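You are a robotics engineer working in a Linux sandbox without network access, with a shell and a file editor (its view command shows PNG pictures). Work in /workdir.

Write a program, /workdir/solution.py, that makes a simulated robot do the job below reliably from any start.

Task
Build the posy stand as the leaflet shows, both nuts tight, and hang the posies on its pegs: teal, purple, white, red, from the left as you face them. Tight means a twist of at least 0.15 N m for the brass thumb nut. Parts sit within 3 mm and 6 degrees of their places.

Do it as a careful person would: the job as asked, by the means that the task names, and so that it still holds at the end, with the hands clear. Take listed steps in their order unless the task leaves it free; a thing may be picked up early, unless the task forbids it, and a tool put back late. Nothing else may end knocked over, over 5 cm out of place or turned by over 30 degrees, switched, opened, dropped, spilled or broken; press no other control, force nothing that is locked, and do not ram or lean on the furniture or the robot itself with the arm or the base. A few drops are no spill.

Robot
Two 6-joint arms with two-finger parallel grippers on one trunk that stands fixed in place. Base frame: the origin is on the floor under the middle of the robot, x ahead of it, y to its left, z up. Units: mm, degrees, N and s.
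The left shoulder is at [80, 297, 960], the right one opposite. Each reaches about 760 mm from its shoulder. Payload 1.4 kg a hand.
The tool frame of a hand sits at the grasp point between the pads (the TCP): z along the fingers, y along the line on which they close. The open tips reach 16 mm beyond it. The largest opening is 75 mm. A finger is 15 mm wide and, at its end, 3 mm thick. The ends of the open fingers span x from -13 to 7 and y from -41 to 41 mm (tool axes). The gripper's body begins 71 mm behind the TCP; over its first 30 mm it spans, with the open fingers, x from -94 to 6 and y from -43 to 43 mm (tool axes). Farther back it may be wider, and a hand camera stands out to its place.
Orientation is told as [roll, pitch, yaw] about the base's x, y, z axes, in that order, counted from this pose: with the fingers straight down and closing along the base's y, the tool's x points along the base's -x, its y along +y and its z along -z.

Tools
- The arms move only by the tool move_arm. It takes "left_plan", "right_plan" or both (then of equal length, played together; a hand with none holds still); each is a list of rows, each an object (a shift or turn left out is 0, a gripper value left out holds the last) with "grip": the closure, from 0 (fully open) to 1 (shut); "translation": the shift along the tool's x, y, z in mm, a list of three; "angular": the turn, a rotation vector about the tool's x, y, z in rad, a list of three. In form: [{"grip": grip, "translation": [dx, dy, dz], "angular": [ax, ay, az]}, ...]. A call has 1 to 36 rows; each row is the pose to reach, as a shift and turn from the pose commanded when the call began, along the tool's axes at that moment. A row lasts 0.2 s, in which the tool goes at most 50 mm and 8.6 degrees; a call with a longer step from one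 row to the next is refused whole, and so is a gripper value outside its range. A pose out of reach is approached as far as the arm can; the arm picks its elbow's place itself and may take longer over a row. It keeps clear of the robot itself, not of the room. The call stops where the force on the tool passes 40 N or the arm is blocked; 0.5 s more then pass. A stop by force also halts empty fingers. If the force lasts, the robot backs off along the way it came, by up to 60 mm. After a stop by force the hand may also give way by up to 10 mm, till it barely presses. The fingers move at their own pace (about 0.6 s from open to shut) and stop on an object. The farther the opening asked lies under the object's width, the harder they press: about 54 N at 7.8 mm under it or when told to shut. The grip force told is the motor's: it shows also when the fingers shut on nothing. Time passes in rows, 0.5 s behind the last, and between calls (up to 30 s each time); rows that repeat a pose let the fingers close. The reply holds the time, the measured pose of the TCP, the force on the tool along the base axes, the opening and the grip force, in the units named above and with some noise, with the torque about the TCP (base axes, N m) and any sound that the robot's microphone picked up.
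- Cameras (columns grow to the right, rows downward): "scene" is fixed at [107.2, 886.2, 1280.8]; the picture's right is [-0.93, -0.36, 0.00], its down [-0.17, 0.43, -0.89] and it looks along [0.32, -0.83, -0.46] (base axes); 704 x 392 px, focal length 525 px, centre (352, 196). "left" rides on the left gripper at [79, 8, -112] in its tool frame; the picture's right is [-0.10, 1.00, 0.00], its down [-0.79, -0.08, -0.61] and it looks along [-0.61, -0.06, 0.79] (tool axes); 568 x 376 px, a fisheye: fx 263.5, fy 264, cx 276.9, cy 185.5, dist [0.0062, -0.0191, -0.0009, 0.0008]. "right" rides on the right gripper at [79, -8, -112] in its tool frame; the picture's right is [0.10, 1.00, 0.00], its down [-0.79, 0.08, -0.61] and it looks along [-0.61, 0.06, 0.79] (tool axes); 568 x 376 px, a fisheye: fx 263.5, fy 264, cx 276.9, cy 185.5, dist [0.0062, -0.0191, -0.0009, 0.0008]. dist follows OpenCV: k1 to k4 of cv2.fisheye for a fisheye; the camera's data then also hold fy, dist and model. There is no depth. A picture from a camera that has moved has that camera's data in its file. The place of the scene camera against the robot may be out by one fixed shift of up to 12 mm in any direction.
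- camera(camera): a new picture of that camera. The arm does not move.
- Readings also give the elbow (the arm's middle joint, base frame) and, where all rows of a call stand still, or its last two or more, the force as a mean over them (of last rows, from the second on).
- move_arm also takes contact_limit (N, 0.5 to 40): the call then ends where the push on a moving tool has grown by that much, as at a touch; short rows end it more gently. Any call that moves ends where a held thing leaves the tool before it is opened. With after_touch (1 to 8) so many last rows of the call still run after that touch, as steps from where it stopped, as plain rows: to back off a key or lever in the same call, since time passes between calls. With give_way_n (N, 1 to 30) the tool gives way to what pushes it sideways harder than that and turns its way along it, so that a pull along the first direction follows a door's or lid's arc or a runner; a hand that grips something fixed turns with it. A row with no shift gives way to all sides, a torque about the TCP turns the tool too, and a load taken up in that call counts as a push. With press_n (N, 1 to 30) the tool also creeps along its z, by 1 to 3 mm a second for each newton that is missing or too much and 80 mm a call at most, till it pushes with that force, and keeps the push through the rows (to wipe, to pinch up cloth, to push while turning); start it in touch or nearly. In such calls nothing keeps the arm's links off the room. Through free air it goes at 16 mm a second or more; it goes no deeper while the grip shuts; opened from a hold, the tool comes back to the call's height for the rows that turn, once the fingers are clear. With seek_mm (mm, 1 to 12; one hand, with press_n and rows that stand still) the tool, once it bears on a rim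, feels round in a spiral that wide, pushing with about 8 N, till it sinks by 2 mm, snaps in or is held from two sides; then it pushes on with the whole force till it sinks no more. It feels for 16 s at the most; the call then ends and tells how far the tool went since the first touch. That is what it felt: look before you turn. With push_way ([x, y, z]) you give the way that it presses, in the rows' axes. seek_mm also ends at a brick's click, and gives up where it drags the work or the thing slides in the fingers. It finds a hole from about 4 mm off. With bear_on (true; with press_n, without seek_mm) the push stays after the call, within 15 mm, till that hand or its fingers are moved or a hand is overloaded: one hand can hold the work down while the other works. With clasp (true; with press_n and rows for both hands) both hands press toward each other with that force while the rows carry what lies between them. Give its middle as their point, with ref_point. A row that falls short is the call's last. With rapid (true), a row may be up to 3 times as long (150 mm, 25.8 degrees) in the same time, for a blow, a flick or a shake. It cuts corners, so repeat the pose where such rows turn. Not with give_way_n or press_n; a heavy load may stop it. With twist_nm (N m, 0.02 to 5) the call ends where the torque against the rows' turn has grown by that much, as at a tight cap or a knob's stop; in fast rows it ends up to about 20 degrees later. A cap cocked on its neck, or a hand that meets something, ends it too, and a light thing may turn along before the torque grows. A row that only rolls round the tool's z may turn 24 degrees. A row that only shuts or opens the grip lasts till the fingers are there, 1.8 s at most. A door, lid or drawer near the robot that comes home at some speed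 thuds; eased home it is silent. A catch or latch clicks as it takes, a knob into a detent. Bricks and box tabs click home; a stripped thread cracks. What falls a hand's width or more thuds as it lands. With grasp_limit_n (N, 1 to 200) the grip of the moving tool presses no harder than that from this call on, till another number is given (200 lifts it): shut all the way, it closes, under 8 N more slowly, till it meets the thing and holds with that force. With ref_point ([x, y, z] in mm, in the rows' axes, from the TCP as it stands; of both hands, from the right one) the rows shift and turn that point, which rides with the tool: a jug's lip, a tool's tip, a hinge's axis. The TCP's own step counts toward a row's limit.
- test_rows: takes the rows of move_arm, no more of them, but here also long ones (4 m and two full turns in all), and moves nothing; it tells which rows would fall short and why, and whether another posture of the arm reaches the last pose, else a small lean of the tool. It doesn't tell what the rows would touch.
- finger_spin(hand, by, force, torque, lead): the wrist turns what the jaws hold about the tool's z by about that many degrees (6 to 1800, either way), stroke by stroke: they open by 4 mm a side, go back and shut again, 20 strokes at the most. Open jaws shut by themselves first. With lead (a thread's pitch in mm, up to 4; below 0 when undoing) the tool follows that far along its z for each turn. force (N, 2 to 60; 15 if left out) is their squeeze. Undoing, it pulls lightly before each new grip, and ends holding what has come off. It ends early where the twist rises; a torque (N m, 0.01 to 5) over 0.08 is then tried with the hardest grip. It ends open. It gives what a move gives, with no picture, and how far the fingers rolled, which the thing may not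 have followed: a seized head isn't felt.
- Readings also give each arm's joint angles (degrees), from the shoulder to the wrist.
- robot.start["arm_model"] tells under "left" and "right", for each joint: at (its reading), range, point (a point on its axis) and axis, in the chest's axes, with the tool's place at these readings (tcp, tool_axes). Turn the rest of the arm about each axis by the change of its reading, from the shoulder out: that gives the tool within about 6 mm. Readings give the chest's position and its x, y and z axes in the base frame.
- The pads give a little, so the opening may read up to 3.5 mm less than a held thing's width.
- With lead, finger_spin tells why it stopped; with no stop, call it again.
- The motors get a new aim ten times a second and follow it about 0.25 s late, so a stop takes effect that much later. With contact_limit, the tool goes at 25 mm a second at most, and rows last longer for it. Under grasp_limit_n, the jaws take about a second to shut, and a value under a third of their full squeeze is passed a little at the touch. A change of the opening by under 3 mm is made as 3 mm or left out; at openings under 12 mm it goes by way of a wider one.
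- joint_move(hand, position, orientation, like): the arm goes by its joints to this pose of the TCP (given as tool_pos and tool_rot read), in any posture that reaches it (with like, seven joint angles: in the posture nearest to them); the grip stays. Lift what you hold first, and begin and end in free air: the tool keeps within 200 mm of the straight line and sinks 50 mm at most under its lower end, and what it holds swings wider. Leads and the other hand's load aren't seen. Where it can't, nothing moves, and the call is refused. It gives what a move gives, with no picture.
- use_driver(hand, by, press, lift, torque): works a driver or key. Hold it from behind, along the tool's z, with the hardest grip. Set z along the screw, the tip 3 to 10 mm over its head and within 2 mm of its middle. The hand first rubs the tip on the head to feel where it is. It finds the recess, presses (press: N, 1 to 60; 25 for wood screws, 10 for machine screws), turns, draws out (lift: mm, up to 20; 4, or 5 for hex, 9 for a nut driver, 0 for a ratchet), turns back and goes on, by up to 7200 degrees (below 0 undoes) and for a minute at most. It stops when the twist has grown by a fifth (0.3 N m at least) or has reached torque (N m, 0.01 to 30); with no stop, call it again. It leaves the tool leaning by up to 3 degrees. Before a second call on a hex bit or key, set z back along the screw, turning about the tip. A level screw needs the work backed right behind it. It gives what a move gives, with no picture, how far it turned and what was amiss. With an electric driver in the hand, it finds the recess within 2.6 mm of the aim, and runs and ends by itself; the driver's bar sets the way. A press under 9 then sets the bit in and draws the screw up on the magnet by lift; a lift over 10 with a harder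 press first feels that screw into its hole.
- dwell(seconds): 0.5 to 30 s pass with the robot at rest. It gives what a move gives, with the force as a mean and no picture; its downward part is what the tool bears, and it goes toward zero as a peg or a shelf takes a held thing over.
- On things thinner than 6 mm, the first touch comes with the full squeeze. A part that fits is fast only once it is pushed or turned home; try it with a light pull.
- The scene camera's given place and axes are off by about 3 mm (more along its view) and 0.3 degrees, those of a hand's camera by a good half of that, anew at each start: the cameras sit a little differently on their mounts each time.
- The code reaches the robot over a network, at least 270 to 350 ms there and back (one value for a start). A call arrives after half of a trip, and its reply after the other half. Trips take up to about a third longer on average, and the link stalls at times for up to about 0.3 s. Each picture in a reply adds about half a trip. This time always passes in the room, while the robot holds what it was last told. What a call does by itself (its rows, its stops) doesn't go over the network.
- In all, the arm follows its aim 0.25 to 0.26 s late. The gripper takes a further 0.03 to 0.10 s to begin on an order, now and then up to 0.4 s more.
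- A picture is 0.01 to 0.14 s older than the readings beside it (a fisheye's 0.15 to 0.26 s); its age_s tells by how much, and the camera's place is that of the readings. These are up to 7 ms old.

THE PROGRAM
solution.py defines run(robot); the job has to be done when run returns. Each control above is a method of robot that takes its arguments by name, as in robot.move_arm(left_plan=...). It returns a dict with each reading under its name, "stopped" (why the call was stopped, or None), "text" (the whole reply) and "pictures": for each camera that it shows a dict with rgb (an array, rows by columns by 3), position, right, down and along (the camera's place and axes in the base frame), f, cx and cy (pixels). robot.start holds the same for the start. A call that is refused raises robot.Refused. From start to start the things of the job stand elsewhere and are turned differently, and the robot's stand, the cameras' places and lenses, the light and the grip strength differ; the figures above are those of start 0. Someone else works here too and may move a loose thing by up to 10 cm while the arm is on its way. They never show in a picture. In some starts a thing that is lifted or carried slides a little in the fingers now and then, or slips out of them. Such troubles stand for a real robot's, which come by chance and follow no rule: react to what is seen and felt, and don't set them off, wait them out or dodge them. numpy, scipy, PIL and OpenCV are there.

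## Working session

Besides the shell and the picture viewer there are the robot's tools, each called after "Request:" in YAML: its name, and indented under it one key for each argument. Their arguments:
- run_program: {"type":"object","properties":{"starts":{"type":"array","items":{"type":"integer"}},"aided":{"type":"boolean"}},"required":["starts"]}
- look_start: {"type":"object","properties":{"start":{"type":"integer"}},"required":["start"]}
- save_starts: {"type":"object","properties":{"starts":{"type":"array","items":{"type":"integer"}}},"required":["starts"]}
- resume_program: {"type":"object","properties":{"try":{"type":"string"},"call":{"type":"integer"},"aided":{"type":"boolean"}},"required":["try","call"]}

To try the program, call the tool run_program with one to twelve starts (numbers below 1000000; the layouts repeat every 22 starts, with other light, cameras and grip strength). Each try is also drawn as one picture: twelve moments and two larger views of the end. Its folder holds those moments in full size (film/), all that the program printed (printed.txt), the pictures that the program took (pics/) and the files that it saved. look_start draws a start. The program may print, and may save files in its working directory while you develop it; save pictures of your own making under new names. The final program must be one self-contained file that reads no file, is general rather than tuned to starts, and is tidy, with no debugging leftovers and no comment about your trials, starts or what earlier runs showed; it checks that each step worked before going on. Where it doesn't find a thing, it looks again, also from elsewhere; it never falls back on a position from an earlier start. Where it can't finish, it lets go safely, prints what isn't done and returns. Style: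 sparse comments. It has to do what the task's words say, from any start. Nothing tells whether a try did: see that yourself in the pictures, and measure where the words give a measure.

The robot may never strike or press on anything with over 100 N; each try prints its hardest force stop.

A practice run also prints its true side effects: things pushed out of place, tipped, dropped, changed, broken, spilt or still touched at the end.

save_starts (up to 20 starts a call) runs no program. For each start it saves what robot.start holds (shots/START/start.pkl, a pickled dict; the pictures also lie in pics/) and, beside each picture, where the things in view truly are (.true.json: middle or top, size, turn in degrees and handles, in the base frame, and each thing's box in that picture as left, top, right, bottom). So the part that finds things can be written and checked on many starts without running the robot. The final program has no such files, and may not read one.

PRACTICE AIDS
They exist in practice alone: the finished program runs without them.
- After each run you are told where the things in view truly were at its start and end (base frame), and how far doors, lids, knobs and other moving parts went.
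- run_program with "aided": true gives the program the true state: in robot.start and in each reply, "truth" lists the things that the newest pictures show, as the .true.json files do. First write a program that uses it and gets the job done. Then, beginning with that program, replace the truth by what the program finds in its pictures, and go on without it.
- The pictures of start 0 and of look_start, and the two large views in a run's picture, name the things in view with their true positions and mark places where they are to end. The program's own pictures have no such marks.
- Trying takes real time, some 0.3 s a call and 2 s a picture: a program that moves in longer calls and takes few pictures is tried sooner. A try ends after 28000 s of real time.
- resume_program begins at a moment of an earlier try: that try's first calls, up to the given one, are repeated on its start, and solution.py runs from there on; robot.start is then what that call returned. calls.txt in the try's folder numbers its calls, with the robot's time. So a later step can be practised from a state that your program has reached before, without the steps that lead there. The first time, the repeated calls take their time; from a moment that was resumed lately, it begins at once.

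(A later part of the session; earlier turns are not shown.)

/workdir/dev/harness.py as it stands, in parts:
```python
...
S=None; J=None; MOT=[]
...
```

```bash
cd /workdir/dev; cat src/c_vision.py src/d_filter.py
```

```text
# Pictures

def sample(image, uv):
    flat = uv.reshape(len(uv), -1, 2).astype(np.float32)
    values = cv2.remap(image, flat, None, cv2.INTER_LINEAR, borderMode=cv2.BORDER_REPLICATE)
    return values.reshape(uv.shape[:-1] + image.shape[2:])


def ramp(value, low, high):
    return np.clip((value - low) / (high - low), 0, 1)


def warmth(rgb):
    return (rgb[..., 0] - rgb[..., 2]) / (rgb[..., 0] + rgb[..., 2] + 20)


def woodiness(rgb):
    """Sunlight warms the table a little, so bright things must be warmer to count as wood or brass."""
    return ramp(warmth(rgb) - 0.06 * ramp(rgb[..., 0], 90, 170), 0.03, 0.12).astype(np.float32)


def balanced(rgb):
    """Makes the table grey, and gives brass that glares its yellow back."""
    tones = cv2.blur(rgb, (5, 5))[::4, ::4].reshape(-1, 3)
    tones = tones[(tones.min(1) > 70) & (tones.max(1) < 240)]
    tints, cast = np.log(tones / tones.mean(1, keepdims=True)), np.zeros(3)
    for radius in (0.2, 0.1, 0.05, 0.04):
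        near = norm(tints - cast, axis=1) < radius
        if near.sum() > 50:
            cast = np.median(tints[near], 0)
    glare = ramp(rgb[..., :2].min(-1), 235, 252)
    return (rgb / np.exp(cast) * (1 - glare[..., None] * [0, 0, 0.35])).astype(np.float32)


class View:
    """One fisheye picture, with the distance at which the robot itself blocks each pixel."""

    def __init__(self, picture):
        self.focal = np.array([picture["f"], picture["fy"]])
        self.centre, self.dist = np.array([picture["cx"], picture["cy"]]), picture["dist"]
        self.rgb = cv2.GaussianBlur(balanced(picture["rgb"].astype(np.float32)), (0, 0), 0.5)
        self.wood = woodiness(self.rgb)
        self.size = np.array(self.wood.shape[::-1])
        rows, columns = np.indices(self.wood.shape)
        inside = np.hypot(columns - self.centre[0], rows - self.centre[1]) < 1.05 * self.focal[0]
        inside[:4] = inside[-4:] = inside[:, :4] = inside[:, -4:] = False
        self.free = np.where(inside, 1e4, 0).astype(np.float32)

    def project(self, points):
        r = np.maximum(np.hypot(points[..., 0], points[..., 1]), 1e-9)
        angle = np.arctan2(r, points[..., 2])
        bent = angle * np.polyval(np.r_[self.dist[::-1], 1], np.minimum(angle, 1.5) ** 2)
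        return points[..., :2] * (bent / r)[..., None] * self.focal + self.centre

    def block(self, points, margin):
        ahead = points[points[:, 2] > 0]
        if len(ahead) > 2:
            hull, mask = cv2.convexHull(np.int32(self.project(ahead).round())), np.zeros(self.free.shape, np.uint8)
            cv2.fillConvexPoly(mask, hull, 1)
            cv2.polylines(mask, [hull], True, 1, 2 * margin + 1)
            np.minimum(self.free, norm(ahead, axis=1).min(), out=self.free, where=mask > 0)

    def shows(self, points):
        pixel = np.clip(self.project(points).round().astype(int), 0, self.size - 1)
        return norm(points, axis=-1) < self.free[pixel[..., 1], pixel[..., 0]]

    def edges(self, uv, normal, sort, reach):
        """Offset along each inward normal to the likeliest edge of its sort, and that edge's quality."""
        t, side = np.arange(-reach - 2, reach + 2.01, 0.5), normal[:, None, ::-1] * [-1, 1]
        line = uv[:, None] + t[:, None] * normal[:, None]
        rgb = sum(sample(self.rgb, line + k * side) for k in (-1, 0, 1)) / 3
        light, t = rgb.mean(2), t[4:-4]
        level = light.mean(1, keepdims=True) + 20

        def rise(a, k):
            return a[:, 4 + k:a.shape[1] - 4 + k] - a[:, 4 - k:a.shape[1] - 4 - k]

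        step = np.hypot(rise(light, 1), 1.5 * rise(rgb[..., 0] - rgb[..., 2], 1)) / level
        gate = np.choose(sort[:, None], [0.15 + ramp(rise(warmth(rgb), 3), 0, 0.08), 0.6,
                                         0.05 + ramp(-rise(light, 3) / level, 0, 0.15)])
        peak = np.zeros(step.shape, bool)
        peak[:, 1:-1] = (step[:, 1:-1] >= step[:, :-2]) & (step[:, 1:-1] > step[:, 2:])
        quality = ramp(step, 0, 0.08) * gate * peak
        merit = quality * (0.6 + np.minimum(step, 0.3)) * np.exp(-0.5 * (t / (0.8 * reach)) ** 2)
        row, i = np.arange(len(uv)), np.clip(merit.argmax(1), 1, len(t) - 2)
        a, b, c = step[row, i - 1], step[row, i], step[row, i + 1]
        return t[i] + np.clip(0.25 * (a - c) / np.minimum(a - 2 * b + c, -1e-9), -0.5, 0.5), quality[row, i]


def trace(view, kind, T, others):
    """The visible edge points of a part at the pose T in the camera's frame."""
    outline = Outline(place(inv(T)))
    kind.draw(outline)
    local, steps, inward, sort = outline.result()
    points = carry(T, local)
    seen = view.shows(points)
    for other, U in others:
        back = inv(U)
        start, eye = carry(back, points), place(back)
        for bounds in other.solids:
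            seen &= ~crosses(start, eye, bounds, 0.7)
            sort[(sort == RIM) & crosses(start, 5 * start - 4 * eye, bounds, 1.5)] = CREASE
    if seen.sum() < 8:
        return None
    local, points, uv = local[seen], points[seen], view.project(points[seen])
    slope = np.stack([view.project(points + 0.01 * axis) - uv for axis in T[:3, :3].T], 2) / 0.01
    tangent = np.einsum("nij,nj->ni", slope, steps[seen])
    normal = unit(tangent[:, ::-1] * [1, -1])
    normal *= np.where(np.einsum("ni,nij,nj->n", normal, slope, inward[seen]) < 0, -1, 1)[:, None]
    motion = np.concatenate([slope, np.cross(local[:, None], slope)], 2)
    return SimpleNamespace(pose=T, uv=uv, normal=normal, sort=sort[seen], motion=motion, share=seen.mean(),
                           across=np.einsum("ni,nij->nj", normal, motion),
                           weight=np.minimum(norm(tangent, axis=1) / 2.5, 1))


def rough_fit(view, edges, roots, rng, count=900):
    """Anneals a swarm drawn from the prior toward the rims of wood and brass. Gives its best member."""
    uv, normal, weight, sort = (np.concatenate([getattr(e, n) for e in edges]) for n in ("uv", "normal", "weight", "sort"))
    motion = np.concatenate([e.motion @ root for e, root in zip(edges, roots)])
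    doubt = norm(np.einsum("ni,nij->nj", normal, motion), axis=1)
    chosen = rng.permutation(np.flatnonzero((sort == RIM) & (norm(motion, axis=(1, 2)) > 1.5)))[:260]
    if len(chosen) < 8:
        return np.zeros(motion.shape[2])
    uv, normal, weight = uv[chosen], normal[chosen], weight[chosen] / weight[chosen].sum()
    modes = np.linalg.svd(motion[chosen].reshape(2 * len(uv), -1), full_matrices=False)[2][:8].T
    motion, size = (motion[chosen] @ modes).reshape(2 * len(uv), -1), modes.shape[1]
    best, spread = np.zeros((1, size)), 1.2 * np.eye(size)
    for width in (10, 7, 5, 3.5, 2.5, 1.7, 1.2, 1):
        if width > 1.2 * np.percentile(doubt[chosen], 90):
            continue
        wood = cv2.GaussianBlur(view.wood, (0, 0), 0.7 * width)
        swarm = best[rng.integers(len(best), size=count)] + rng.standard_normal((count, size)) @ spread.T
        swarm[:len(best)] = best
        at = uv + (swarm @ motion.T).reshape(count, -1, 2)
        merit = (sample(wood, at + width * normal) - sample(wood, at - width * normal)) @ weight
        best = swarm[np.argsort(0.003 * (swarm ** 2).sum(1) - merit)[:25]]
        spread = np.linalg.cholesky(inv(motion.T @ motion / len(uv) / (0.7 * width) ** 2 + 4 * np.eye(size)))
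    return modes @ best[0]


def weigh(edge, error, scale):
    """What the edge points tell of a pose, allowing for a common swelling of the rim by blur."""
    A = np.c_[edge.across, edge.sort == RIM]
    w = edge.weight * edge.quality / (1 + (error / scale) ** 2) ** 2 / 0.5 ** 2
    info, pull = (A.T * w) @ A, (A.T * w) @ edge.offset
    swell = info[:6, 6] / (info[6, 6] + 1 / 0.25 ** 2)
    return info[:6, :6] - np.outer(swell, info[6, :6]), pull[:6] - swell * pull[6]


def judge(edge, error):
    """The share of the edges that match: in all, and along the least confirmed motion."""
    hit = (np.abs(error) < 1.2) * ramp(edge.quality, 0.2, 0.5)
    w = edge.weight * np.where(edge.sort == CREASE, 0.3, 1)
    A = edge.across * scatter(1.5, 1.5)
    every, matched = (A.T * w) @ A + 3 * np.eye(6), (A.T * w * hit) @ A + 3 * np.eye(6)
    return hit @ w / w.sum(), np.linalg.eigvals(inv(every) @ matched).real.min()


def fit(view, items, prior, others, rng):
    """Fits the edges of several parts together, each a kind and a pose, under their joint prior."""
    def traces(d):
        posed = [(kind, T @ nudge(step)) for (kind, T), step in zip(items, d)]
        return [trace(view, *item, others + posed[:i] + posed[i + 1:]) for i, item in enumerate(posed)]

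    count, root, firmness = len(items), np.linalg.cholesky(prior), inv(prior)
    d, reaches = np.zeros((count, 6)), (3, 2.5, 2, 2)
    edges, roots = traces(d), root.reshape(count, 6, -1)
    doubt = max([np.percentile(norm(e.across @ r, axis=1), 90) for e, r in zip(edges, roots) if e], default=0)
    if doubt > 1.5:
        d = roots @ rough_fit(view, [e for e in edges if e], [r for e, r in zip(edges, roots) if e], rng)
    for reach in (6, 4) * int(doubt > 3) + reaches:
        edges, step = traces(d), np.zeros((count, 6))
        for e in filter(None, edges):
            e.offset, e.quality = view.edges(e.uv, e.normal, e.sort, reach)
        for scale in (0.6 * reach, 0.45 * reach, 0.35 * reach):
            info, pull = firmness.copy(), -firmness @ d.ravel()
            for i, e in enumerate(edges):
                if e:
                    e.info, e.pull = weigh(e, e.offset - e.across @ step[i], scale)
                    info[6 * i:6 * i + 6, 6 * i:6 * i + 6] += e.info
                    pull[6 * i:6 * i + 6] += e.pull
            step = np.linalg.solve(info, pull).reshape(count, 6)
        d = d + step
    for e, last in zip(edges, step):
        if e:
            e.match, e.firm = judge(e, e.offset - e.across @ last)
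            e.good = e.match > (0.6 if e.firm > 0.3 else 0.72)
    return edges


# Estimation

class Filter:
    def __init__(self):
        self.x, self.P = np.zeros(0), np.zeros((0, 0))

    def add(self, deviation, mean=0.0):
        block = slice(len(self.x), len(self.x) + len(deviation))
        self.x, self.P = np.pad(self.x, (0, len(deviation))), np.pad(self.P, (0, len(deviation)))
        self.x[block], self.P[block, block] = mean, np.diag(np.square(deviation))
        return block

    def loosen(self, block, deviation, keep=1.0):
        self.x[block] *= keep
        self.P[block] *= keep
        self.P[:, block] *= keep
        root = np.diag(deviation) if np.ndim(deviation) == 1 else deviation
        self.P[block, block] += root @ root.T

    def between(self, a, b):
        """b's pose in the frame of a (None: the world), and its slope in b's frame."""
        A, slope_a = a.locate() if a else (np.eye(4), 0)
        B, slope_b = b.locate()
        return inv(A) @ B, twists(inv(B)) @ (slope_b - slope_a)

    def doubt(self, a, bodies):
        """The bodies' poses in the frame of a, and their joint covariance."""
        poses, slopes = zip(*(self.between(a, b) for b in bodies))
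        H = np.vstack(slopes)
        return poses, H @ self.P @ H.T + np.diag(np.tile(scatter(0.15, 0.05) ** 2, len(bodies)))

    def learn(self, a, b, T, info, pull):
        start = self.x.copy()
        for _ in range(2):
            now, H = self.between(a, b)
            gain = self.P @ H.T @ inv(np.eye(6) + info @ H @ self.P @ H.T)
            self.x = start + gain @ (pull + info @ (H @ (self.x - start) - nudge_of(inv(T) @ now)))
        self.P -= gain @ info @ H @ self.P
        self.P = (self.P + self.P.T) / 2


class Body:
    """A pose in the filter, riding on a parent (None: the world)."""

    def __init__(self, state, parent, local, deviation):
        self.state, self.parent, self.local = state, parent, local
        self.block = state.add(deviation)

    def locate(self):
        T, H = self.parent.locate() if self.parent else (np.eye(4), np.zeros((6, len(self.state.x))))
        T = T @ self.offset
        H[:, self.block] += twists(T)
        return T, H

    @property
    def pose(self):
        return (self.parent.pose if self.parent else np.eye(4)) @ self.offset

    @property
    def offset(self):
        return self.local @ nudge(self.state.x[self.block])

    def reset(self, parent, local, deviation):
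        self.parent, self.local = parent, local
        self.state.loosen(self.block, deviation, keep=0.0)

    def loosen(self, deviation):
        self.state.loosen(self.block, deviation)

    def rides_on(self, other):
        return self.parent is other or (isinstance(self.parent, Body) and self.parent.rides_on(other))


class Part(Body):
    """While a part isn't known, its odds tell for each of the PLACES how likely it is to lie there."""
    PLACES = grid(np.arange(200, 690, 30), np.arange(-390, 460, 30), [TABLE])

    def __init__(self, state, kind, name):
        super().__init__(state, None, np.eye(4), np.ones(6))
        self.kind, self.name, self.known, self.edge = kind, name, False, None
        self.odds = np.ones(len(self.PLACES))

    def near(self, point, radius):
        return np.exp(-0.5 * (norm(self.PLACES[:, :2] - point[:2], axis=1) / radius) ** 2)

    def lose(self):
        self.odds = 0.01 + self.near(carry(self.pose, self.kind.middle), 80)
        self.lay(self.pose, 40, 30)
        self.known = False

    def flatness(self):
        return (0.8, 2.0) if self.kind is POSY else (0.15, 0.1)

    def lay(self, T, mm, degrees):
        """Starts afresh from a place on the table."""
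        height, tilt = self.flatness()
        self.reset(None, lying(self.kind, T), scatter((mm, mm, height), (tilt, tilt, degrees)))
        self.known = True


def lying(kind, T):
    return shift(T[0, 3], T[1, 3], TABLE + kind.rest) @ spin(Z, yaw_of(T))


def camera_pose(picture):
    u, _, v = np.linalg.svd(np.array([picture["right"], picture["down"], picture["along"]]).T)
    return pose(u @ v, picture["position"])


class Arm:
    """Where an arm truly is: its readings, corrected by the calibration in the filter."""
    STRAY = scatter(0.7, 0.13)

    def __init__(self, state, name, side, start):
        self.state, self.name, self.side, self.chain = state, name, side, Chain((60, 300 * side, 960))
        self.offsets = state.add(np.array([2, 2, 2, 2.5, 2.5, 2.5]) * DEG, np.array([0, 1.3, 0, 0, 0, 0]) * DEG)
        self.flex = state.add(np.array([1e-3, 0.03, 0.03, 0.25, 0.3, 0.4]) * DEG,
                              np.array([0, 0.035, 0.01, 0.4, 0.6, 0.3]) * DEG)
        self.stand = state.add(scatter((7, 4, 4), (0.4, 0.7, 0.1)), scatter(0, (0, -1.3, 0)))
        self.stray = state.add(self.STRAY)
        self.aim = self.reading(start)
        self.q, self.opening, self.held = self.chain.solve(self.aim)[0], start[name + "_gripper_width"], None
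        self.bias, self.twist = np.zeros(6), 0.0
        self.camera = Body(state, self, np.eye(4), scatter(1.5, 0.2))

    def reading(self, reply):
        return hand_pose(reply[self.name + "_tool_pos"], *reply[self.name + "_tool_rot"][::-1])

    def follow(self, T):
        q = self.chain.solve(T)[0]
        travel = norm(q - self.q)
        keep = np.exp(-travel / 0.6 - 0.015 * (travel > 0.004))
        self.state.loosen(self.stray, self.STRAY * np.sqrt(1 - keep ** 2), keep)
        self.q = q

    def frames(self, q, load=None):
        x, root = self.state.x, pose(p=self.chain.root)
        load = self.chain.weights(q.reshape(-1, 6)[-1]) if load is None else load
        frames = root @ nudge(x[self.stand]) @ inv(root) @ self.chain.frames(q + x[self.offsets] + x[self.flex] * load)
        frames[6] = frames[6] @ nudge(x[self.stray])
        return frames

    def locate(self):
        load = self.chain.weights(self.q)
        frames, H = self.frames(self.q, load), np.zeros((6, len(self.state.x)))
        H[:, self.offsets] = self.chain.screws(frames)
        H[:, self.flex] = H[:, self.offsets] * load
        H[:, self.stand], H[:, self.stray] = twists(pose(p=self.chain.root)), twists(frames[6])
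        return frames[6], H

    @property
    def pose(self):
        return self.frames(self.q)[6]

    def joints(self, T):
        """The joint readings at which the tool truly is at T, and the room to the limits."""
        guess = T
        for _ in range(3):
            q = self.chain.solve(guess)[0]
            guess = self.chain.tool(q) @ inv(self.frames(q)[6]) @ T
        q, room = self.chain.solve(guess)
        return q, np.where(norm(place(self.frames(q)[6] - T), axis=-1) < 3, room, -9)

    def room(self, T):
        """A quick guess of that room."""
        x, root = self.state.x, pose(p=self.chain.root)
        return self.chain.solve(root @ inv(root @ nudge(x[self.stand])) @ T, x[self.offsets])[1]

    def pieces(self):
        """Convex clouds of points that cover the arm."""
        frames = self.frames(self.q)
        hand = [finger(s, self.opening, part) for s in (-1, 1) for part in (FINGER[:4], FINGER[3:])] + [PALM]
        ball = unit(grid(*[(-1, 0, 1)] * 3))
        return ([carry(frames[6], cloud) for cloud in hand],
                [carry(frames[int(b[0])], b[1:4] + b[4] * ball) for b in BALLS])
```

```bash
cd /workdir/dev; cat src/e_search.py src/f_motion.py
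```

```text
# Finding things afresh

CELL = 3.0


@lru_cache(None)
def template(kind, yaw):
    """Weights on the table's grid: positive on the part's wood or brass, negative around it."""
    reach = int(np.abs(kind.boxes).max() / CELL) + 9
    ticks = np.arange(-reach, reach + 1) * CELL
    p = carry(spin(Z, -yaw), grid(ticks, ticks, [0]))[:, :2]
    away = np.min([box_distance(p, b[:, :2]) for b in kind.boxes], 0)
    core, band = np.min([box_distance(p, b[:, :2]) for b in kind.solids], 0) < -2, (away > 7) & (away < 19)
    if kind is POSY:
        ring = np.hypot(p[:, 0] - RING, p[:, 1])
        core = (box_distance(p, box((12, -4), (40, 4))) < 0) | (np.abs(ring - RING_RADIUS) < 2)
        band = (band & (p[:, 0] > 10)) | (ring < 6)
    return (core / core.sum() - band / band.sum()).reshape(len(ticks), -1).astype(np.float32)


def candidates(view, camera, kind, area, count):
    """Poses on the table within the area where the picture, seen from above, looks like the part."""
    margin = np.abs(kind.boxes).max() + 25
    xs, ys = (np.arange(lo - margin, hi + margin, CELL) for lo, hi in area.T)
    cells = grid(xs, ys, [TABLE + 13]).reshape(len(xs), len(ys), 3)
    points = carry(inv(camera), cells)
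    rgb = sample(view.rgb, view.project(points))
    seen = view.shows(points) & (camera[2, 3] - TABLE > 0.35 * norm(points, axis=-1))
    wood = woodiness(rgb)
    if kind in (POST, RAIL) and (seen & (wood < 0.5)).any():
        pale = ramp(rgb[..., 0] / np.median(rgb[seen & (wood < 0.5), 0]), 0.9, 1.4)
        wood = wood * (0.5 + 0.5 * (pale if kind is POST else 1 - pale))
    wood = np.where(seen, wood, 0.3).astype(np.float32)
    yaws = {"nut": [0], "base": range(0, 180, 4), "rail": range(0, 180, 3),
            "post": range(0, 360, 4), "posy": range(0, 360, 8)}[kind.name]
    merits = np.array([cv2.filter2D(wood, -1, template(kind, yaw)) for yaw in yaws])
    best = np.where(box_distance(cells[..., :2], area) < 0, merits.max(0), 0)
    for _ in range(count):
        i, j = np.unravel_index(best.argmax(), best.shape)
        if best[i, j] < 0.3:
            return
        T = shift(xs[i], ys[j], TABLE + kind.rest) @ spin(Z, yaws[merits[:, i, j].argmax()])
        middle = np.mean(kind.solids[0], 0)
        yield [T, T @ about(middle, Z, 180)] if kind in (POST, RAIL) else [T]
        best[box_distance(carry(inv(T), cells)[..., :2], 0.6 * np.abs(kind.boxes).max((0, 1))[:2] * [[-1], [1]]) < 14] = 0


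def tones(view, T, points, others=()):
    points = carry(T, points)
    seen = view.shows(points)
    for other, U in others:
        seen &= ~crosses(carry(inv(U), points), place(inv(U)), other.solids[0], 1)
    return sample(view.rgb, view.project(points[None]))[0][seen] if seen.mean() > 0.6 else None


def label_side(view, T, others):
    """+1 where the base's -y face bears the label, -1 where the other does, 0 where it can't be told."""
    eye = place(inv(T))
    side = -np.sign(eye[1])
    middle, ends = (tones(view, T, grid(xs, [-45 * side], (12, 15, 18)), others)
                    for xs in (np.arange(-36, 37, 4), (-110, -100, -90, -80, 80, 90, 100, 110)))
    if middle is None or ends is None or abs(eye[1]) - 45 < 0.3 * norm(eye):
        return 0
    contrast = np.percentile(middle[:, 2], 70) / np.percentile(ends[:, 2], 70)
    return side if contrast > 1.8 else -side if contrast < 1.4 else 0


def posy_colour(view, T):
    rgb = tones(view, T, grid(np.arange(-62, -22, 2), np.arange(-12, 13, 2), [6]))
    if rgb is None:
        return None
    r, g, b = rgb.T + 8
    shares = {"red": np.mean((r > 1.7 * g) & (g < 1.25 * b)), "purple": np.mean((b > 1.25 * g) & (r > 0.98 * g)),
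              "teal": np.mean((g > 1.18 * r) & (b > 1.12 * r) & (b < 1.15 * g))}
    colour = max(shares, key=shares.get)
    if shares[colour] > 0.25:
        return colour
    return "white" if shares[colour] < 0.15 and g.std() > 0.15 * g.mean() and np.mean(r > 1.25 * b) < 0.25 else None


class World:
    """The arms and the parts, kept up to date from pictures."""
    AREA = box((150, -450), (780, 520))

    def __init__(self, start):
        self.state, self.rng = Filter(), np.random.default_rng(0)
        self.left, self.right = self.arms = [Arm(self.state, *a, start) for a in (("left", 1), ("right", -1))]
        self.base, self.rail = Part(self.state, BASE, "base"), Part(self.state, RAIL, "rail")
        self.posts = [Part(self.state, POST, "post") for _ in range(2)]
        self.nuts = [Part(self.state, NUT, "nut") for _ in range(2)]
        self.posies = [Part(self.state, POSY, colour) for colour in COLOURS]
        self.parts = [self.base, self.rail] + self.posts + self.posies + self.nuts

    def other(self, arm):
        return self.right if arm is self.left else self.left

    def view(self, arm, picture):
        arm.follow(camera_pose(picture) @ inv(arm.camera.local))
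        view, to_camera = View(picture), inv(arm.camera.pose)
        for owner in self.arms:
            hand, rest = owner.pieces()
            for cloud in hand + (rest[-6:-4] if owner is arm else rest):
                view.block(carry(to_camera, cloud), 3)
        return view

    def around(self, arm, parts):
        to_camera = inv(arm.camera.pose)
        return [(p.kind, to_camera @ p.pose) for p in self.parts if p.known and p not in parts]

    def accept(self, arm, part, edge):
        # Errors of the models and the lens limit what one picture can tell.
        floor = np.diag(scatter(0.08 + 4e-4 * norm(place(edge.pose)), 0.06) ** 2)
        soften = inv(np.eye(6) + edge.info @ floor)
        self.state.learn(arm.camera, part, edge.pose, soften @ edge.info, soften @ edge.pull)

    def measure(self, view, arm, parts):
        """For each part: True where it is seen, False where it should show but doesn't, else None."""
        poses, prior = self.state.doubt(arm.camera, parts)
        edges = fit(view, [(p.kind, T) for p, T in zip(parts, poses)], prior, self.around(arm, parts), self.rng)
        shown = {p: e for p, e in zip(parts, edges) if e and e.weight.sum() > 8}
        agreed = sum(e.weight.sum() * (e.match - 0.65) for e in shown.values()) > 0
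        seen = dict.fromkeys(parts)
        for part, edge in shown.items():
            part.edge, seen[part] = edge, True if agreed and edge.good else False if edge.share > 0.5 else None
            if seen[part]:
                self.accept(arm, part, edge)
        return seen

    def search(self, view, arm, parts, area):
        """Looks within the area for these parts of one kind, and takes up those that it finds."""
        kind, wanted = parts[0].kind, list(parts)
        prior = np.diag(scatter((6, 6, 8), (2, 2, 4)) ** 2)
        camera = arm.camera.pose
        for choices in candidates(view, camera, kind, area, 8):
            choices, around = inv(camera) @ choices, self.around(arm, wanted)
            middle = carry(choices[0], np.mean(kind.boxes[-1 if kind is POSY else 0], 0))
            if any(box_distance(carry(inv(U), middle), b) < 3 for k, U in around for b in k.boxes):
                continue
            fits = [fit(view, [(kind, T)], prior, around, self.rng)[0] for T in choices]
            if not all(fits):
                continue
            best, *rivals = sorted(fits, key=lambda e: -e.match)
            if (best.match < 0.72 or best.firm < 0.35 or best.share < 0.8 or best.weight.sum() < 18
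                    or any(e.match > best.match - 0.04 for e in rivals)):
                continue
            part, side = wanted[0], label_side(view, best.pose, around) if kind is BASE else 1
            if kind is POSY:
                colour = posy_colour(view, best.pose)
                part = next((p for p in wanted if p.name == colour), None)
            if side < 0:
                best, = fit(view, [(kind, best.pose @ spin(Z, 180))], prior / 100, around, self.rng)
            if part and side and best:
                part.lay(arm.camera.pose @ best.pose, 40, 15)
                self.accept(arm, part, best)
                wanted.remove(part)
            if not wanted:
                return True
        return False

    def observe(self, view, arm):
        """Updates all known parts and looks for the missing ones. Gives the outcome for each."""
        known = [p for p in self.parts if p.known and (self.base.known or p.parent is not self.base)]
        seen = self.measure(view, arm, known) if known else {}
        if any(seen.values()):
            for part in [p for p in known if seen[p] is False]:
                seen.update(self.measure(view, arm, [part]))
        elif False in seen.values():
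            return seen
        for kind in (RAIL, BASE, POST, POSY, NUT):
            missing = [p for p in self.parts if p.kind is kind and not p.known]
            if missing:
                self.search(view, arm, missing, self.AREA)
                seen.update((p, True) for p in missing if p.known)
        for part in [p for p in self.parts if not p.known]:
            part.odds *= 1 - 0.8 * self.coverage(view, arm)
        return seen

    def coverage(self, view, arm):
        """How well the picture shows each place on the table and its surroundings."""
        camera = arm.camera.pose
        around = Part.PLACES[:, None] + grid((-55, 0, 55), (-55, 0, 55), [0])
        rays = place(camera) - Part.PLACES
        return (view.shows(carry(inv(camera), around)).all(1) * ramp(unit(rays)[:, 2], 0.45, 0.8)
                * ramp(norm(rays, axis=1), 520, 380))


# Motion

SHAKE = np.outer([1, -0.85, 0.7, -0.55, 0.4, -0.25, 0.1, 0], [0.5, 0.6, -0.8, 0.8, 0.8, 0.8]) * DEG


class Setback(Exception):
    """A step went wrong in a way that a fresh attempt may mend."""


def eased(path, tools, mm, degrees):
    """Spreads a path of joint angles over rows, starting and ending gently."""
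    distance, angle = gap(tools[:-1], tools[1:])
    cost = np.max([distance / mm, angle / degrees, np.abs(np.diff(path, axis=0)).max(1) / DEG / degrees], 0)
    length = np.r_[0, np.cumsum(cost + 1e-9)]
    t = np.linspace(0, 1, int(1.5 * length[-1]) + 3)[1:]
    return np.stack([np.interp(t * t * (3 - 2 * t) * length[-1], length, joint) for joint in path.T], 1)


def through(*points):
    legs = [np.linspace(a, b, 2 + int(np.abs(b - a).max() / (2 * DEG)))[1:] for a, b in zip(points, points[1:])]
    return np.vstack([points[0]] + legs)


class Rig:
    """Moves the arms on the estimate and keeps them off the things."""

    def __init__(self, robot):
        self.robot, self.world = robot, World(robot.start)
        self.rng = np.random.default_rng(1)
        self.walls = [box((-300, -700, 0), (160, 700, 895)), box((-300, -700, 0), (125, 700, 1300))]

    def obstacles(self, arm, skip=()):
        out = [(np.eye(4), b) for b in self.walls]
        for part in self.world.parts:
            if part.known and part not in skip and not (arm and part.rides_on(arm)):
                T = part.pose
                out += [(T, b) for b in part.kind.boxes]
        return out

    def body(self, arm, q, opening, load=None):
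        """Points with radii that cover the arm, and its load, at each of these joint angles."""
        frames = arm.frames(q)
        hand = np.vstack([PALM, finger(-1, opening), finger(1, opening)] + ([] if load is None else [load]))
        balls = np.stack([carry(frames[int(b[0])], b[1:4]) for b in BALLS[4:]], -2)
        return (np.concatenate([balls, carry(frames[6], hand)], -2),
                np.r_[BALLS[4:, 4], np.full(len(PALM), 3), np.zeros(len(hand) - len(PALM))])

    def apart(self, points, radii, arm, q):
        """Clearance of such points from an arm at the joint angles q."""
        frames = arm.frames(q)
        balls = np.array([carry(frames[int(b[0])], b[1:4]) for b in BALLS])
        hand = carry(inv(frames[6]), points)
        gaps = [norm(points - ball, axis=-1) - r for ball, r in zip(balls, BALLS[:, 4])]
        wide = arm.opening / 2 + np.array([9, 25])
        gaps += [box_distance(hand, box((-30, -wide[0], -15), (7, wide[0], 16))),
                 box_distance(hand, box((-62, -wide[1], -68), (7, wide[1], -15))),
                 box_distance(hand, box((-94, -48, -101), (7, 48, -61)))]
        return (np.min(gaps, 0) - radii).min(-1)

    def clearance(self, arm, q, opening=None, load=None, obstacles=None, alone=False):
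        points, radii = self.body(arm, q, arm.opening if opening is None else opening, load)
        other = self.world.other(arm)
        least = np.inf if alone else self.apart(points, radii, other, other.q) - 8
        # The elbow and forearm stay high above everything but the other arm.
        points, radii = points[..., 5:, :], radii[5:]
        least = np.minimum(least, (points[..., 2] - TABLE - radii).min(-1) + 2)
        low, high = (points - radii[:, None]).min(1) - 35, (points + radii[:, None]).max(1) + 35
        for T, bounds in self.obstacles(arm) if obstacles is None else obstacles:
            middle, half = carry(T, bounds.mean(0)), np.abs(T[:3, :3]) @ np.ptp(bounds, axis=0) / 2
            near = ((middle + half > low) & (middle - half < high)).all(1)
            if near.any():
                gaps = box_distance((points[near] - place(T)) @ T[:3, :3], bounds) - radii
                least[near] = np.minimum(least[near], gaps.min(1))
        return least

    def load_of(self, arm):
        return carry(arm.held.offset, arm.held.kind.cloud) if arm.held else None

    def route(self, arm, goal):
        """Bends the straight path in joint space until it is free. Gives it and the clearance that it lacks."""
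        load, obstacles, rng = self.load_of(arm), self.obstacles(arm), self.rng
        ends = self.clearance(arm, np.array([arm.q, goal]), None, load, obstacles)

        def rated(stops):
            path = through(*stops)
            points = place(arm.chain.tool(path))
            near = [norm(points - points[i], axis=1) + 200 * norm(path - path[i], axis=1) for i in (0, -1)]
            wanted = np.minimum(22, np.minimum(ends[0] + 0.1 * near[0], ends[1] + 0.1 * near[1]) - 1.5)
            clear = self.clearance(arm, path, None, load, obstacles)
            lack = np.maximum(wanted - clear, 0)
            return SimpleNamespace(stops=stops, path=path, lack=lack.max(), cost=lack @ lack + 2 * len(path),
                                   free=np.all(clear > np.minimum(0.4 * wanted, wanted - 1)))

        best = now = straight = rated(arm.q + np.outer([0, 0.15, 0.4, 0.6, 0.85, 1], goal - arm.q))
        for attempt in range(600):
            if best.free and best.lack <= attempt / 25:
                return best.path, best.lack
            now = straight if attempt % 120 == 0 else now
            first, last = np.sort(rng.integers(1, 5, 2))
            stops, size = now.stops.copy(), rng.uniform(0.1, 1) * min(1.5, 0.3 + now.lack / 25)
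            step = size * (rng.normal(0, 55, 3) + (-35, 0, 35))
            turn = nudge(size * rng.normal(0, 1, 6) * scatter(0, 14))
            stops[first:last + 1], room = arm.chain.solve(pose(p=step) @ arm.chain.tool(stops[first:last + 1]) @ turn)
            if room.min() > -15:
                stops[1:-1] = np.clip(stops[1:-1], Chain.LOW + DEG, Chain.HIGH - DEG)
                now = min(now, rated(stops), key=lambda r: r.cost)
                best = min(best, now, key=lambda r: (not r.free, r.cost))
        raise Setback("no free way for the %s arm" % arm.name)

    def note(self, reply):
        for arm in self.world.arms:
            arm.follow(arm.reading(reply))
            arm.opening, arm.twist = reply[arm.name + "_gripper_width"], reply[arm.name + "_ft_torque"][2]

    def play(self, arm, path, grips=None, **options):
        """Commands these joint angles, one a row."""
        for first in range(0, len(path), 36):
            tools = arm.chain.tool(np.array(path[first:first + 36]))
            rows = [{"translation": d[:3].tolist(), "angular": d[3:].tolist()} for d in nudge_of(inv(arm.aim) @ tools)]
            for row, grip in zip(rows, grips[first:] if grips else ()):
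                row["grip"] = grip
            reply = self.robot.move_arm(**{arm.name + "_plan": rows}, **options)
            self.note(reply)
            arm.aim = arm.reading(reply) if reply["stopped"] else tools[-1]
            for holder in self.world.arms:
                if holder.held and not grips and holder.opening < holder.held.kind.width - 6:
                    part, holder.held = holder.held, None
                    part.lose()
                    raise Setback("the %s slipped out" % part.name)
            if reply["stopped"]:
                raise Setback(reply["stopped"])

    def command(self, arm):
        return arm.chain.solve(arm.aim)[0]

    def lead(self, arm, q, push=None):
        """How far the soft joints are commanded past q to bear the load and to push (point, force)."""
        frames, part = arm.frames(q), arm.held
        loads = [push] if push else []
        if part:
            loads.append((carry(frames[6] @ part.offset, part.kind.middle), part.kind.weight * Z))
        return arm.bias + sum(arm.chain.torques(frames, *load) for load in loads) / Chain.STIFFNESS

    def follow(self, arm, path, mm, degrees, push=None, shake=0.0):
        """Runs along a path that starts where the arm is. A fading shake at its end frees the joints."""
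        start, end = self.command(arm) - arm.q, self.lead(arm, path[-1], push)
        length = np.r_[0, np.cumsum(norm(np.diff(path, axis=0), axis=1) + 1e-6)]
        path = path + start + np.outer(length / length[-1], end - start)
        rows = eased(path, arm.chain.tool(path), mm, degrees)
        self.play(arm, np.vstack([rows, rows[-1] + shake * SHAKE if shake else rows[-1:]]))

    def reach(self, arm, T):
        q, room = arm.joints(T)
        if room.min() < -1:
            raise Setback("out of the %s arm's reach" % arm.name)
        return q

    def travel(self, arm, T):
        path, lack = self.route(arm, self.reach(arm, T))
        self.follow(arm, path, *np.array((26, 4.5) if arm.held else (36, 5.5)) / (1 + lack / 10))

    def curve(self, arm, tools, mm, degrees, push=None, shake=0.0):
        """Runs through tool poses, the first of which is about where the tool is."""
        self.follow(arm, np.vstack([arm.q, self.reach(arm, tools)[1:]]), mm, degrees, push, shake)

    def line(self, arm, T, mm=14.0, push=None, shake=0.0):
        self.follow(arm, self.reach(arm, blend(arm.pose, T, np.linspace(0, 1, 12))), mm, 3, push, shake)

    def settle(self, arm, T, within, point=(0, 0, 0), tries=4):
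        """Brings this point of the tool, in free air, to where it is at the pose T."""
        for _ in range(tries):
            self.line(arm, T, 10, shake=1.0)
            lag = np.clip(self.reach(arm, T) - arm.q, -1.5 * DEG, 1.5 * DEG)
            arm.bias += lag * (0.25 + 0.5 * ramp(np.abs(lag), 0.3 * DEG, 0.9 * DEG))
            if norm((carry(T, point) - carry(arm.pose, point)) * (1, 1, 0.6)) < within:
                return True
        return False

    def grip(self, arm, opening, limit=200):
        closure = float(np.clip(1 - opening / 75, 0, 1))
        self.play(arm, [self.command(arm)] * 2, [closure] * 2, grasp_limit_n=limit)

    def picture(self, arm):
        return self.robot.camera(camera=arm.name)["pictures"][arm.name]

    def look(self, arm):
        view = self.world.view(arm, self.picture(arm))
        return view, self.world.observe(view, arm)

    def park(self, arm):
        T = hand_pose((270, 390 * arm.side, 1010), 20 * arm.side, -10)
        if gap(arm.pose, T)[0] > 30:
            self.travel(arm, T)

    def viewpoint(self, arm, target, prefer, distance=(150, 230), avoid=(), skip=()):
        """A tool pose from which the camera sees the target; prefer rates the directions toward the camera."""
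        count, rng, other = 3000, self.rng, self.world.other(arm)
        toward = np.arctan2(*(target - arm.chain.root)[1::-1]) / DEG
        R = hand_pose((0, 0, 0), toward + rng.uniform(-70, 70, count), rng.uniform(-80, 10, count),
                      rng.uniform(-35, 35, count))
        side, up = rng.uniform(-0.65, 0.65, count), rng.uniform(0.1, 0.5, count)
        ray = unit(np.c_[np.tan(side), -np.tan(up), np.ones(count)])
        far = rng.uniform(*distance, count)
        seen_at = carry(arm.camera.offset, ray * far[:, None])
        tools = pose(p=target - np.einsum("nij,nj->ni", R[:, :3, :3], seen_at)) @ R
        q, room = arm.joints(tools)
        eyes = carry(tools, place(arm.camera.offset))
        merit = (prefer(unit(eyes - target)) - far / 400 + np.minimum(room, 12) / 30
                 - 0.5 * ramp(np.hypot(0.55 * side, up), 0.36, 0.22) - 0.08 * norm(q - arm.q, axis=1))
        order = [i for i in np.argsort(-merit) if room[i] > 3][:240]
        obstacles, hiding = self.obstacles(arm), self.obstacles(arm, skip)
        for first in range(0, len(order), 30):
            chosen = np.array(order[first:first + 30])
            free = self.clearance(arm, q[chosen], None, self.load_of(arm), obstacles) > 22
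            for busy in avoid:
                free &= self.apart(*self.body(arm, q[chosen], arm.opening), other, busy) > 30
            sight = target + (eyes[chosen] - target)[:, None] * np.linspace(0.2, 1, 12)[:, None]
            free &= self.apart(sight, 0, other, avoid[-1] if len(avoid) else other.q) > 4
            for T, bounds in hiding:
                free &= ~crosses(carry(inv(T), sight[:, 0]), carry(inv(T), sight[:, -1]), bounds, 3)
            if free.any():
                return tools[chosen[free][0]]
        return None
```

```bash
cd /workdir/dev; cat harness.py build.py fake.py t10.py edit.py; ls /workdir /workdir/runs | head -80
```

```text
import sys,os,time,pickle,traceback
sys.path.insert(0,'/workdir/dev')
os.environ['OPENBLAS_NUM_THREADS']='1'
import posy
from dv import *
import dv
class Spy:
    def __init__(s,robot,n=0):
        s.r=robot; s.n=n; s.start=robot.start; s.Refused=robot.Refused; s.t=robot.start['t']; s.f=open('log.txt','a'); s.truth=[]
    def log(s,*a): print(f'[{s.n} {s.t:.0f}]',*a,file=s.f,flush=True)
    def __getattr__(s,name):
        def f(**k):
            s.n+=1; r=getattr(s.r,name)(**k); s.t=r.get('t',s.t); s.last=r
            if r.get('truth'): s.truth=r['truth']
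            if r.get('stopped'): s.log('STOPPED',r['stopped'])
            if 'sound' in r.get('text','') or 'heard' in r.get('text',''): s.log('SOUND',[l for l in r['text'].split('\n') if 'sound' in l or 'heard' in l])
            return r
        return f
S=None; J=None; MOT=[]
def log(*a): S.log(*a)
def say(*a): print(f'[{S.n} {S.t:.0f}]',*a,flush=True); S.log(*a)
def short(T): return str(np.r_[place(T),Rotation.from_matrix((T@spin(Y,180))[:3,:3]).as_euler('xyz',degrees=True)].round(1))
def instrument():
    R=posy.Rig; look=R.look; play=R.play
    def look2(self,arm):
        t=time.process_time(); before=pickle.dumps(self.world)
        view,seen=look(self,arm); pic=S.last['pictures'][arm.name]
        os.makedirs('looks',exist_ok=True)
        pickle.dump((before,arm.name,{k:v for k,v in pic.items() if k!='rgb'},cv2.imencode('.png',pic['rgb'])[1]),open(f'looks/{S.n}.pkl','wb'))
        log('look',arm.name,' '.join(f"{p.name}{'+' if r else '!'}"+(f'{p.edge.match:.2f}/{p.edge.firm:.2f}' if p.edge else '') for p,r in seen.items() if r is not None),f'{time.process_time()-t:.1f}s')
        return view,seen
    def play2(self,arm,path,grips=None,**o):
        q0=arm.q.copy(); c0=self.command(arm)
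        try: play(self,arm,path,grips,**o)
        finally:
            MOT.append((S.n,arm.name,q0,c0,np.array(path),arm.q.copy(),arm.held and arm.held.name))
            log('  play',arm.name,len(path),short(arm.pose),'lag',((self.command(arm)-arm.q)/DEG).round(2),'F',S.last.get(arm.name+'_contact_force'),'T',arm.twist,'w',arm.opening)
    R.look=look2; R.play=play2
    for cls in (posy.Handler,posy.Job):
        for name,f in list(vars(cls).items()):
            if callable(f) and name not in ('__init__','tightness','spots','in_the_way','make_way','post_costs','lying_parts','walls_and','stud','options','carry_to','post_options','posy_costs','posy_options','nut_options','rail_options','sweep','loose','coming','accessible','next_step','pinch','seize','fetch','make_ready','find','finish','recover') and not isinstance(f,staticmethod):
                def wrap_(f,name):
                    def g(self,*a,**k):
                        log('>',name,*[x.name if hasattr(x,'name') else x for x in a if hasattr(x,'name') or isinstance(x,(int,float,str))])
                        try: return f(self,*a,**k)
                        except posy.Setback as e:
                            if not hasattr(e,'told'): e.told=1; say('SETBACK in',name,':',e)
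                            raise
                    return g
                setattr(cls,name,wrap_(f,name))
def mark(job,tag,quiet=False,**extra):
    r=job.robot; job.robot=None
    pickle.dump((S.n,job,extra),open(f'state_{tag}.pkl','wb')); job.robot=r; quiet or say('MARK',tag)
def begin(robot,state=None):
    global S,J
    instrument()
    if state:
        n,job,extra=pickle.load(open('/workdir/runs/'+state+'.pkl','rb')); S=Spy(robot,n); job.robot=S; job.extra=extra; upgrade(job)
    else: S=Spy(robot); job=posy.Job(S)
    J=job; return job
def end():
    pickle.dump(MOT,open('motion.pkl','wb')); say('END cpu',round(time.process_time()))
def truth(*names):
    return [(t['name'].split()[-1],t['centre'],t['yaw'],t['tilt']) for t in S.truth if any(n in t['name'] for n in names) and t['centre'][2]>(752 if 'base' in t['name'] else 770)]

def upgrade(job):
    for k,v in dict(started={},goal=None,whim=0.0,tight=set(),doubtful=set()).items(): vars(job).setdefault(k,v)
    for a in job.world.arms: vars(a).setdefault('twist',0)
def go(robot,state=None,until=None):
    job=begin(robot,state); ns=job.next_step; names=[]
    def next_step():
        step=type(job).next_step(job); name=step[0].__name__ if step else 'done'
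        del job.next_step; mark(job,f'{S.n}',quiet=True); job.next_step=next_step
        say('STEP',name,*[getattr(x,'name',x) for x in (step or [0])[1:]])
        return None if name==until else step
    job.next_step=next_step
    try: job.finish() if state else job.work()
    except Setback as e: say('FAILED',e)
    finally: end()
import glob,sys
def source(): return ''.join(open(f).read() for f in sorted(glob.glob('/workdir/dev/src/[a-z]_*.py')))
def load():
    import types
    open('/workdir/dev/posy.py','w').write(source())
if __name__=='__main__':
    load()
    if len(sys.argv)>1: open('/workdir/solution.py','w').write(source())
from top import *
import posy,lay,time,sys
from sheet import sheet
class Fake(Job):
    def __init__(s,k,seed=0,jit=0):
        class R: start=pickle.load(open(f'/workdir/shots/{k}/start.pkl','rb'))
        super().__init__(R); w=s.world; rng=np.random.default_rng(seed); s.rng=np.random.default_rng(seed+1)
        s.t=0; s.events=[]; s.hits=[]; s.pics=[]; s.k=k; s.where=''
        used=[]
        for name,T in truths(lay.layout(k)):
            p=next(p for p in w.parts if p.name==name and p not in used); used.append(p)
            p.lay(shift(*rng.normal(0,jit,2))@T,1,1)
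        for a in w.arms:
            if jit: w.state.x[a.offsets]+=rng.normal(0,1.6*DEG,6)
            a.opening=0
        s.bound_ground()
        for a in w.arms: s.park(a)
    def lead(s,arm,q,push=None): return np.zeros(6)
    def play(s,arm,path,grips=None,**o):
        path=np.array(path); s.t+=0.2*len(path)+1
        if len(path)>9 and np.abs(path[-1]-path[-2]).max()>1e-6: path=path[:-8]
        w=s.world
        if not grips and not getattr(s,'quiet',0):
            obs=s.obstacles(arm,[p for p in w.parts if p.known and min(box_distance(carry(inv(p.pose),place(arm.frames(path)[6])),b).min() for b in p.kind.boxes)<12])
            c=s.clearance(arm,path,None,None,obs)
            if c.min()<0 and s.where!='drag': s.hits.append((s.where,arm.name,round(float(c.min()),1)))
        arm.q=path[-1]; arm.aim=arm.chain.tool(arm.q)
    def follow(s,arm,path,mm,degrees,push=None,shake=0):
        s.t+=1.6*bool(shake); super().follow(arm,path,mm,degrees)
    def grip(s,arm,opening,limit=200):
        s.t+=1.3; arm.opening=opening
        if opening==0:
            for p in s.world.parts:
                if min(box_distance(carry(inv(p.pose),carry(arm.pose,(0,0,8))),b) for b in p.kind.boxes)<4: arm.opening=p.kind.width-0.8
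    def look(s,arm): s.t+=0.8; return None,{p:True for p in s.world.parts}
    def pick(s,arm,part,G): s.events.append(arm.name[0].upper()+part.name); s.where='pick '+part.name; super().pick(arm,part,G)
    def drag(s,arm,post,seat,path):
        s.events.append(f'{arm.name[0].upper()}drag{len(path)}'); s.where='drag'; s.pics.append(top(s,s.reserved,f'{s.k} drag')); super().drag(arm,post,seat,path)
    def tighten(s,nut,side):
        _,arm,G=min(s.nut_options(s.stud(side),[0]),key=lambda o:o[0]); s.events.append(f'{arm.name[0].upper()}turn{np.ptp(s.sweep(arm,s.stud(side),G)):.0f}'); s.where='tighten'
        s.park(s.world.other(arm)); s.travel(arm,shift(z=22)@pose(p=place(nut.pose))@spin(Z,s.sweep(arm,s.stud(side),G)[0])@G); s.tight.add(nut)
    def recover(s):
        s.n=getattr(s,'n',0)+1
        if s.n>4: raise KeyboardInterrupt
        super().recover()
    def watch(s,arm,*a,**k):
        r=super().watch(arm,*a,**k)
        if not r: s.events.append('NOWATCH')
        return r
def play(k,seed=0,jit=0):
    t=time.time(); j=Fake(k,seed,jit); posy.print=lambda *a: j.events.append('<'+str(a[1])+'>'); w=j.world; err=''
    try:
        j.finish()
        if j.next_step(): err='FAIL'
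    except (Setback,KeyboardInterrupt) as e: err='FAIL '+str(e)
    print(k,f'{j.t:.0f}s cpu {time.time()-t:.0f}',' '.join(j.events),err,j.hits,flush=True)
    return (j.pics[:1] or [top(j,j.reserved,f'{k} '+err)])[0]
if __name__=='__main__':
    from multiprocessing import Pool
    ks=eval(sys.argv[1]); seed=int(sys.argv[2]) if len(sys.argv)>2 else 0
    with Pool(2) as P: ims=P.starmap(play,[(k,seed+k,3*bool(seed)) for k in ks],1)
    sheet(ims,4,'/workdir/view/a.png')
from fake import *
import traceback
def dbg(k):
    t0=time.process_time(); seed=int((sys.argv+[0])[2]); j=Fake(k,k+seed,3*bool(seed)); w=j.world; n=0
    for i in range(40):
        try:
            j.recover(); j.n=0
            step=j.next_step()
            if not step: break
            step[0](*step[1:])
        except Setback as e:
            tb=traceback.extract_tb(e.__traceback__); fr=e.__traceback__
            while fr.tb_next: fr=fr.tb_next
            L=fr.tb_frame.f_locals; print(k,e,[f.name for f in tb][1:],j.events[-3:])
            if 'goal' in L:
                arm=L['arm']; o=w.other(arm); b=L['best'].path
                print('  from',short(arm.pose),'to',short(arm.frames(L['goal'])[6]),'other',short(o.pose),'ends',L['ends'],'most',L['best'].lack)
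                print('  best',j.clearance(arm,b,None,L['load'])[::4].round(),'alone',j.clearance(arm,b,None,L['load'],None,True)[::4].round())
            else: print('  ',L['part'].name,place(L['part'].pose),'base',short(w.base.pose@spin(Y,180)),[(round(c,1),a.name) for c,a,G in L['options'][::36]])
            cv2.imwrite(f'/workdir/view/f{k}.png',top(j,j.reserved,str(k))); n+=1
            if n>1: break
    print(k,f'{j.t:.0f}s cpu {time.process_time()-t0:.0f}',' '.join(j.events),j.hits,flush=True)
def short(T): return str(np.r_[place(T),Rotation.from_matrix((T@spin(Y,180))[:3,:3]).as_euler('xyz',degrees=True)].round())
if __name__=='__main__':
    from multiprocessing import Pool
    with Pool(2) as P: P.map(dbg,eval(sys.argv[1]),1)
def sub(f,a,b,n=1):
    f='/workdir/dev/src/'+f; s=open(f).read(); assert s.count(a)==n,(f,a,s.count(a)); open(f,'w').write(s.replace(a,b))
/workdir:
dev
pics
runs
shots
solution.py
start0
view

/workdir/runs:
003_start7
004_start0
005_start0
006_start1
006_start19
006_start4
006_start9
007_start22
008_start22
009_start4
010_start4
011_start4
012_start4
013_start4
014_start4
015_start4
016_start4
017_start4
018_start4
019_start4
020_start4
021_start4
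022_start4
023_start4
023_start9
024_start102
024_start110
024_start4
024_start9
025_start4
026_start4
027_start4
028_start9
```

```bash
cd /workdir/dev; cat /workdir/solution.py; echo ----; cat dv.py | head -60; cat runs 2>/dev/null; cat /workdir/runs/028_start9/printed.txt | tail -40
```

```text
import sys; sys.path.insert(0,'/workdir/dev')
from harness import *
def run(robot): go(robot,'024_start9/state_rail')
----
from posy import *
import pickle,json,glob
np.set_printoptions(precision=2,suppress=True,linewidth=190)
def true_pose(t):
    n=t['name'];c=np.array(t['centre']);y=t['yaw']
    if 'stand base' in n: return 'base',pose(p=c-[0,0,13])@spin(Z,y)
    if 'square post' in n: return 'post',pose(p=c)@spin(Z,y+90)@shift(-114.5)
    if 'peg rail' in n: return 'rail',pose(p=c-[0,0,11])@spin(Z,y)@shift(0,17)
    if 'thumb' in n: return 'nut',pose(p=c-[0,0,7])
    if n.endswith(' posy'): return n.split()[0],pose(p=c)@spin(Z,y+90)
    return None,None
def truths(things): return [(k,T) for k,T in map(true_pose,things) if k]
def errors(w,tr):
    out=[]
    for p in w.parts:
        c=[T for k,T in tr if k==p.name]
        if not p.known: out.append((p.name,None)); continue
        if not c: out.append((p.name,'?')); continue
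        P=p.pose; T=min(c,key=lambda T:norm(place(T-P)))
        out.append((p.name,np.r_[place(P-T)[:2],0 if p.kind is NUT else wrap(yaw_of(P)-yaw_of(T))]))
    return out
def overlay(w,arm,view,rgb,sc=2,parts=None):
    im=cv2.resize(rgb[:,:,::-1].copy(),None,fx=sc,fy=sc,interpolation=cv2.INTER_CUBIC)
    m=cv2.resize((view.free<9e3).astype(np.uint8),None,fx=sc,fy=sc,interpolation=cv2.INTER_NEAREST)
    cv2.drawContours(im,cv2.findContours(m,cv2.RETR_LIST,cv2.CHAIN_APPROX_NONE)[0],-1,(255,128,0),1)
    for p in parts or w.parts:
        if not p.known: continue
        e=trace(view,p.kind,inv(arm.camera.pose)@p.pose,w.around(arm,[p]))
        if e is None: continue
        off,q=view.edges(e.uv,e.normal,e.sort,2)
        for uv,o,k in zip(e.uv,off,q):
            cv2.circle(im,tuple(np.int32(((uv+.5)*sc-.5)*16)),20,(0,255,0) if abs(o)<1 and k>0.3 else (0,0,255),-1,cv2.LINE_AA,4)
    return im
Kind.__reduce__=lambda s:s.name.upper()
[180 518] STEP g nut 1
[222 658] STEP g nut 1
[334 1082] STEP g nut -1
[357 1156] STEP g nut -1
[472 1572] STEP g teal -90.0
[501 1658] STEP g purple -30.0
[526 1737] STEP g white 30.0
[556 1821] STEP g red 90.0
[570 1894] SETBACK in hang : the red slipped out
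Setback: the red slipped out
[575 1912] STEP g red 90.0
[599 1984] STEP done
[599 1984] END cpu 79
```

```bash
cd /workdir/dev; python3 - <<'E'
s=open('harness.py').read()
s=s.replace("sys.path.insert(0,'/workdir/dev')\n","import functools\n")
s=s.replace("""                    def g(self,*a,**k):""","""                    @functools.wraps(f)
                    def g(self,*a,**k):""")
s=s.replace("""cv2.imencode('.png',pic['rgb'])[1]),open(f'looks/{S.n}.pkl','wb'))""","""cv2.imencode('.png',pic['rgb'])[1]),open(f'looks/{S.n}.pkl','wb'))
        if S.last.get('truth'): json.dump(S.last['truth'],open(f'looks/{S.n}.json','w'))""")
open('harness.py','w').write(s)
E
cat > launch.sh <<'E'
#!/bin/bash
# launch.sh "args of go"
cd /workdir/dev; python3 build.py; mkdir -p frozen; cp posy.py harness.py dv.py frozen/; rm -rf frozen/__pycache__
cat > /workdir/solution.py <<X
import sys; sys.path.insert(0,'/workdir/dev/frozen')
from harness import *
def run(robot): ${2:-go}(robot$1)
X
E
chmod +x launch.sh; ./launch.sh; cat /workdir/solution.py; cd /workdir && python3 -c "import solution"; df -h /workdir | tail -1; du -sh /workdir/runs; free -g
```

```text
import sys; sys.path.insert(0,'/workdir/dev/frozen')
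from harness import *
def run(robot): go(robot)
/dev/vda        252G  2.4G   79G   3% /
824M	/workdir/runs
               total        used        free      shared  buff/cache   available
Mem:               3           0           3           0           0           3
Swap:              0           0           0
```

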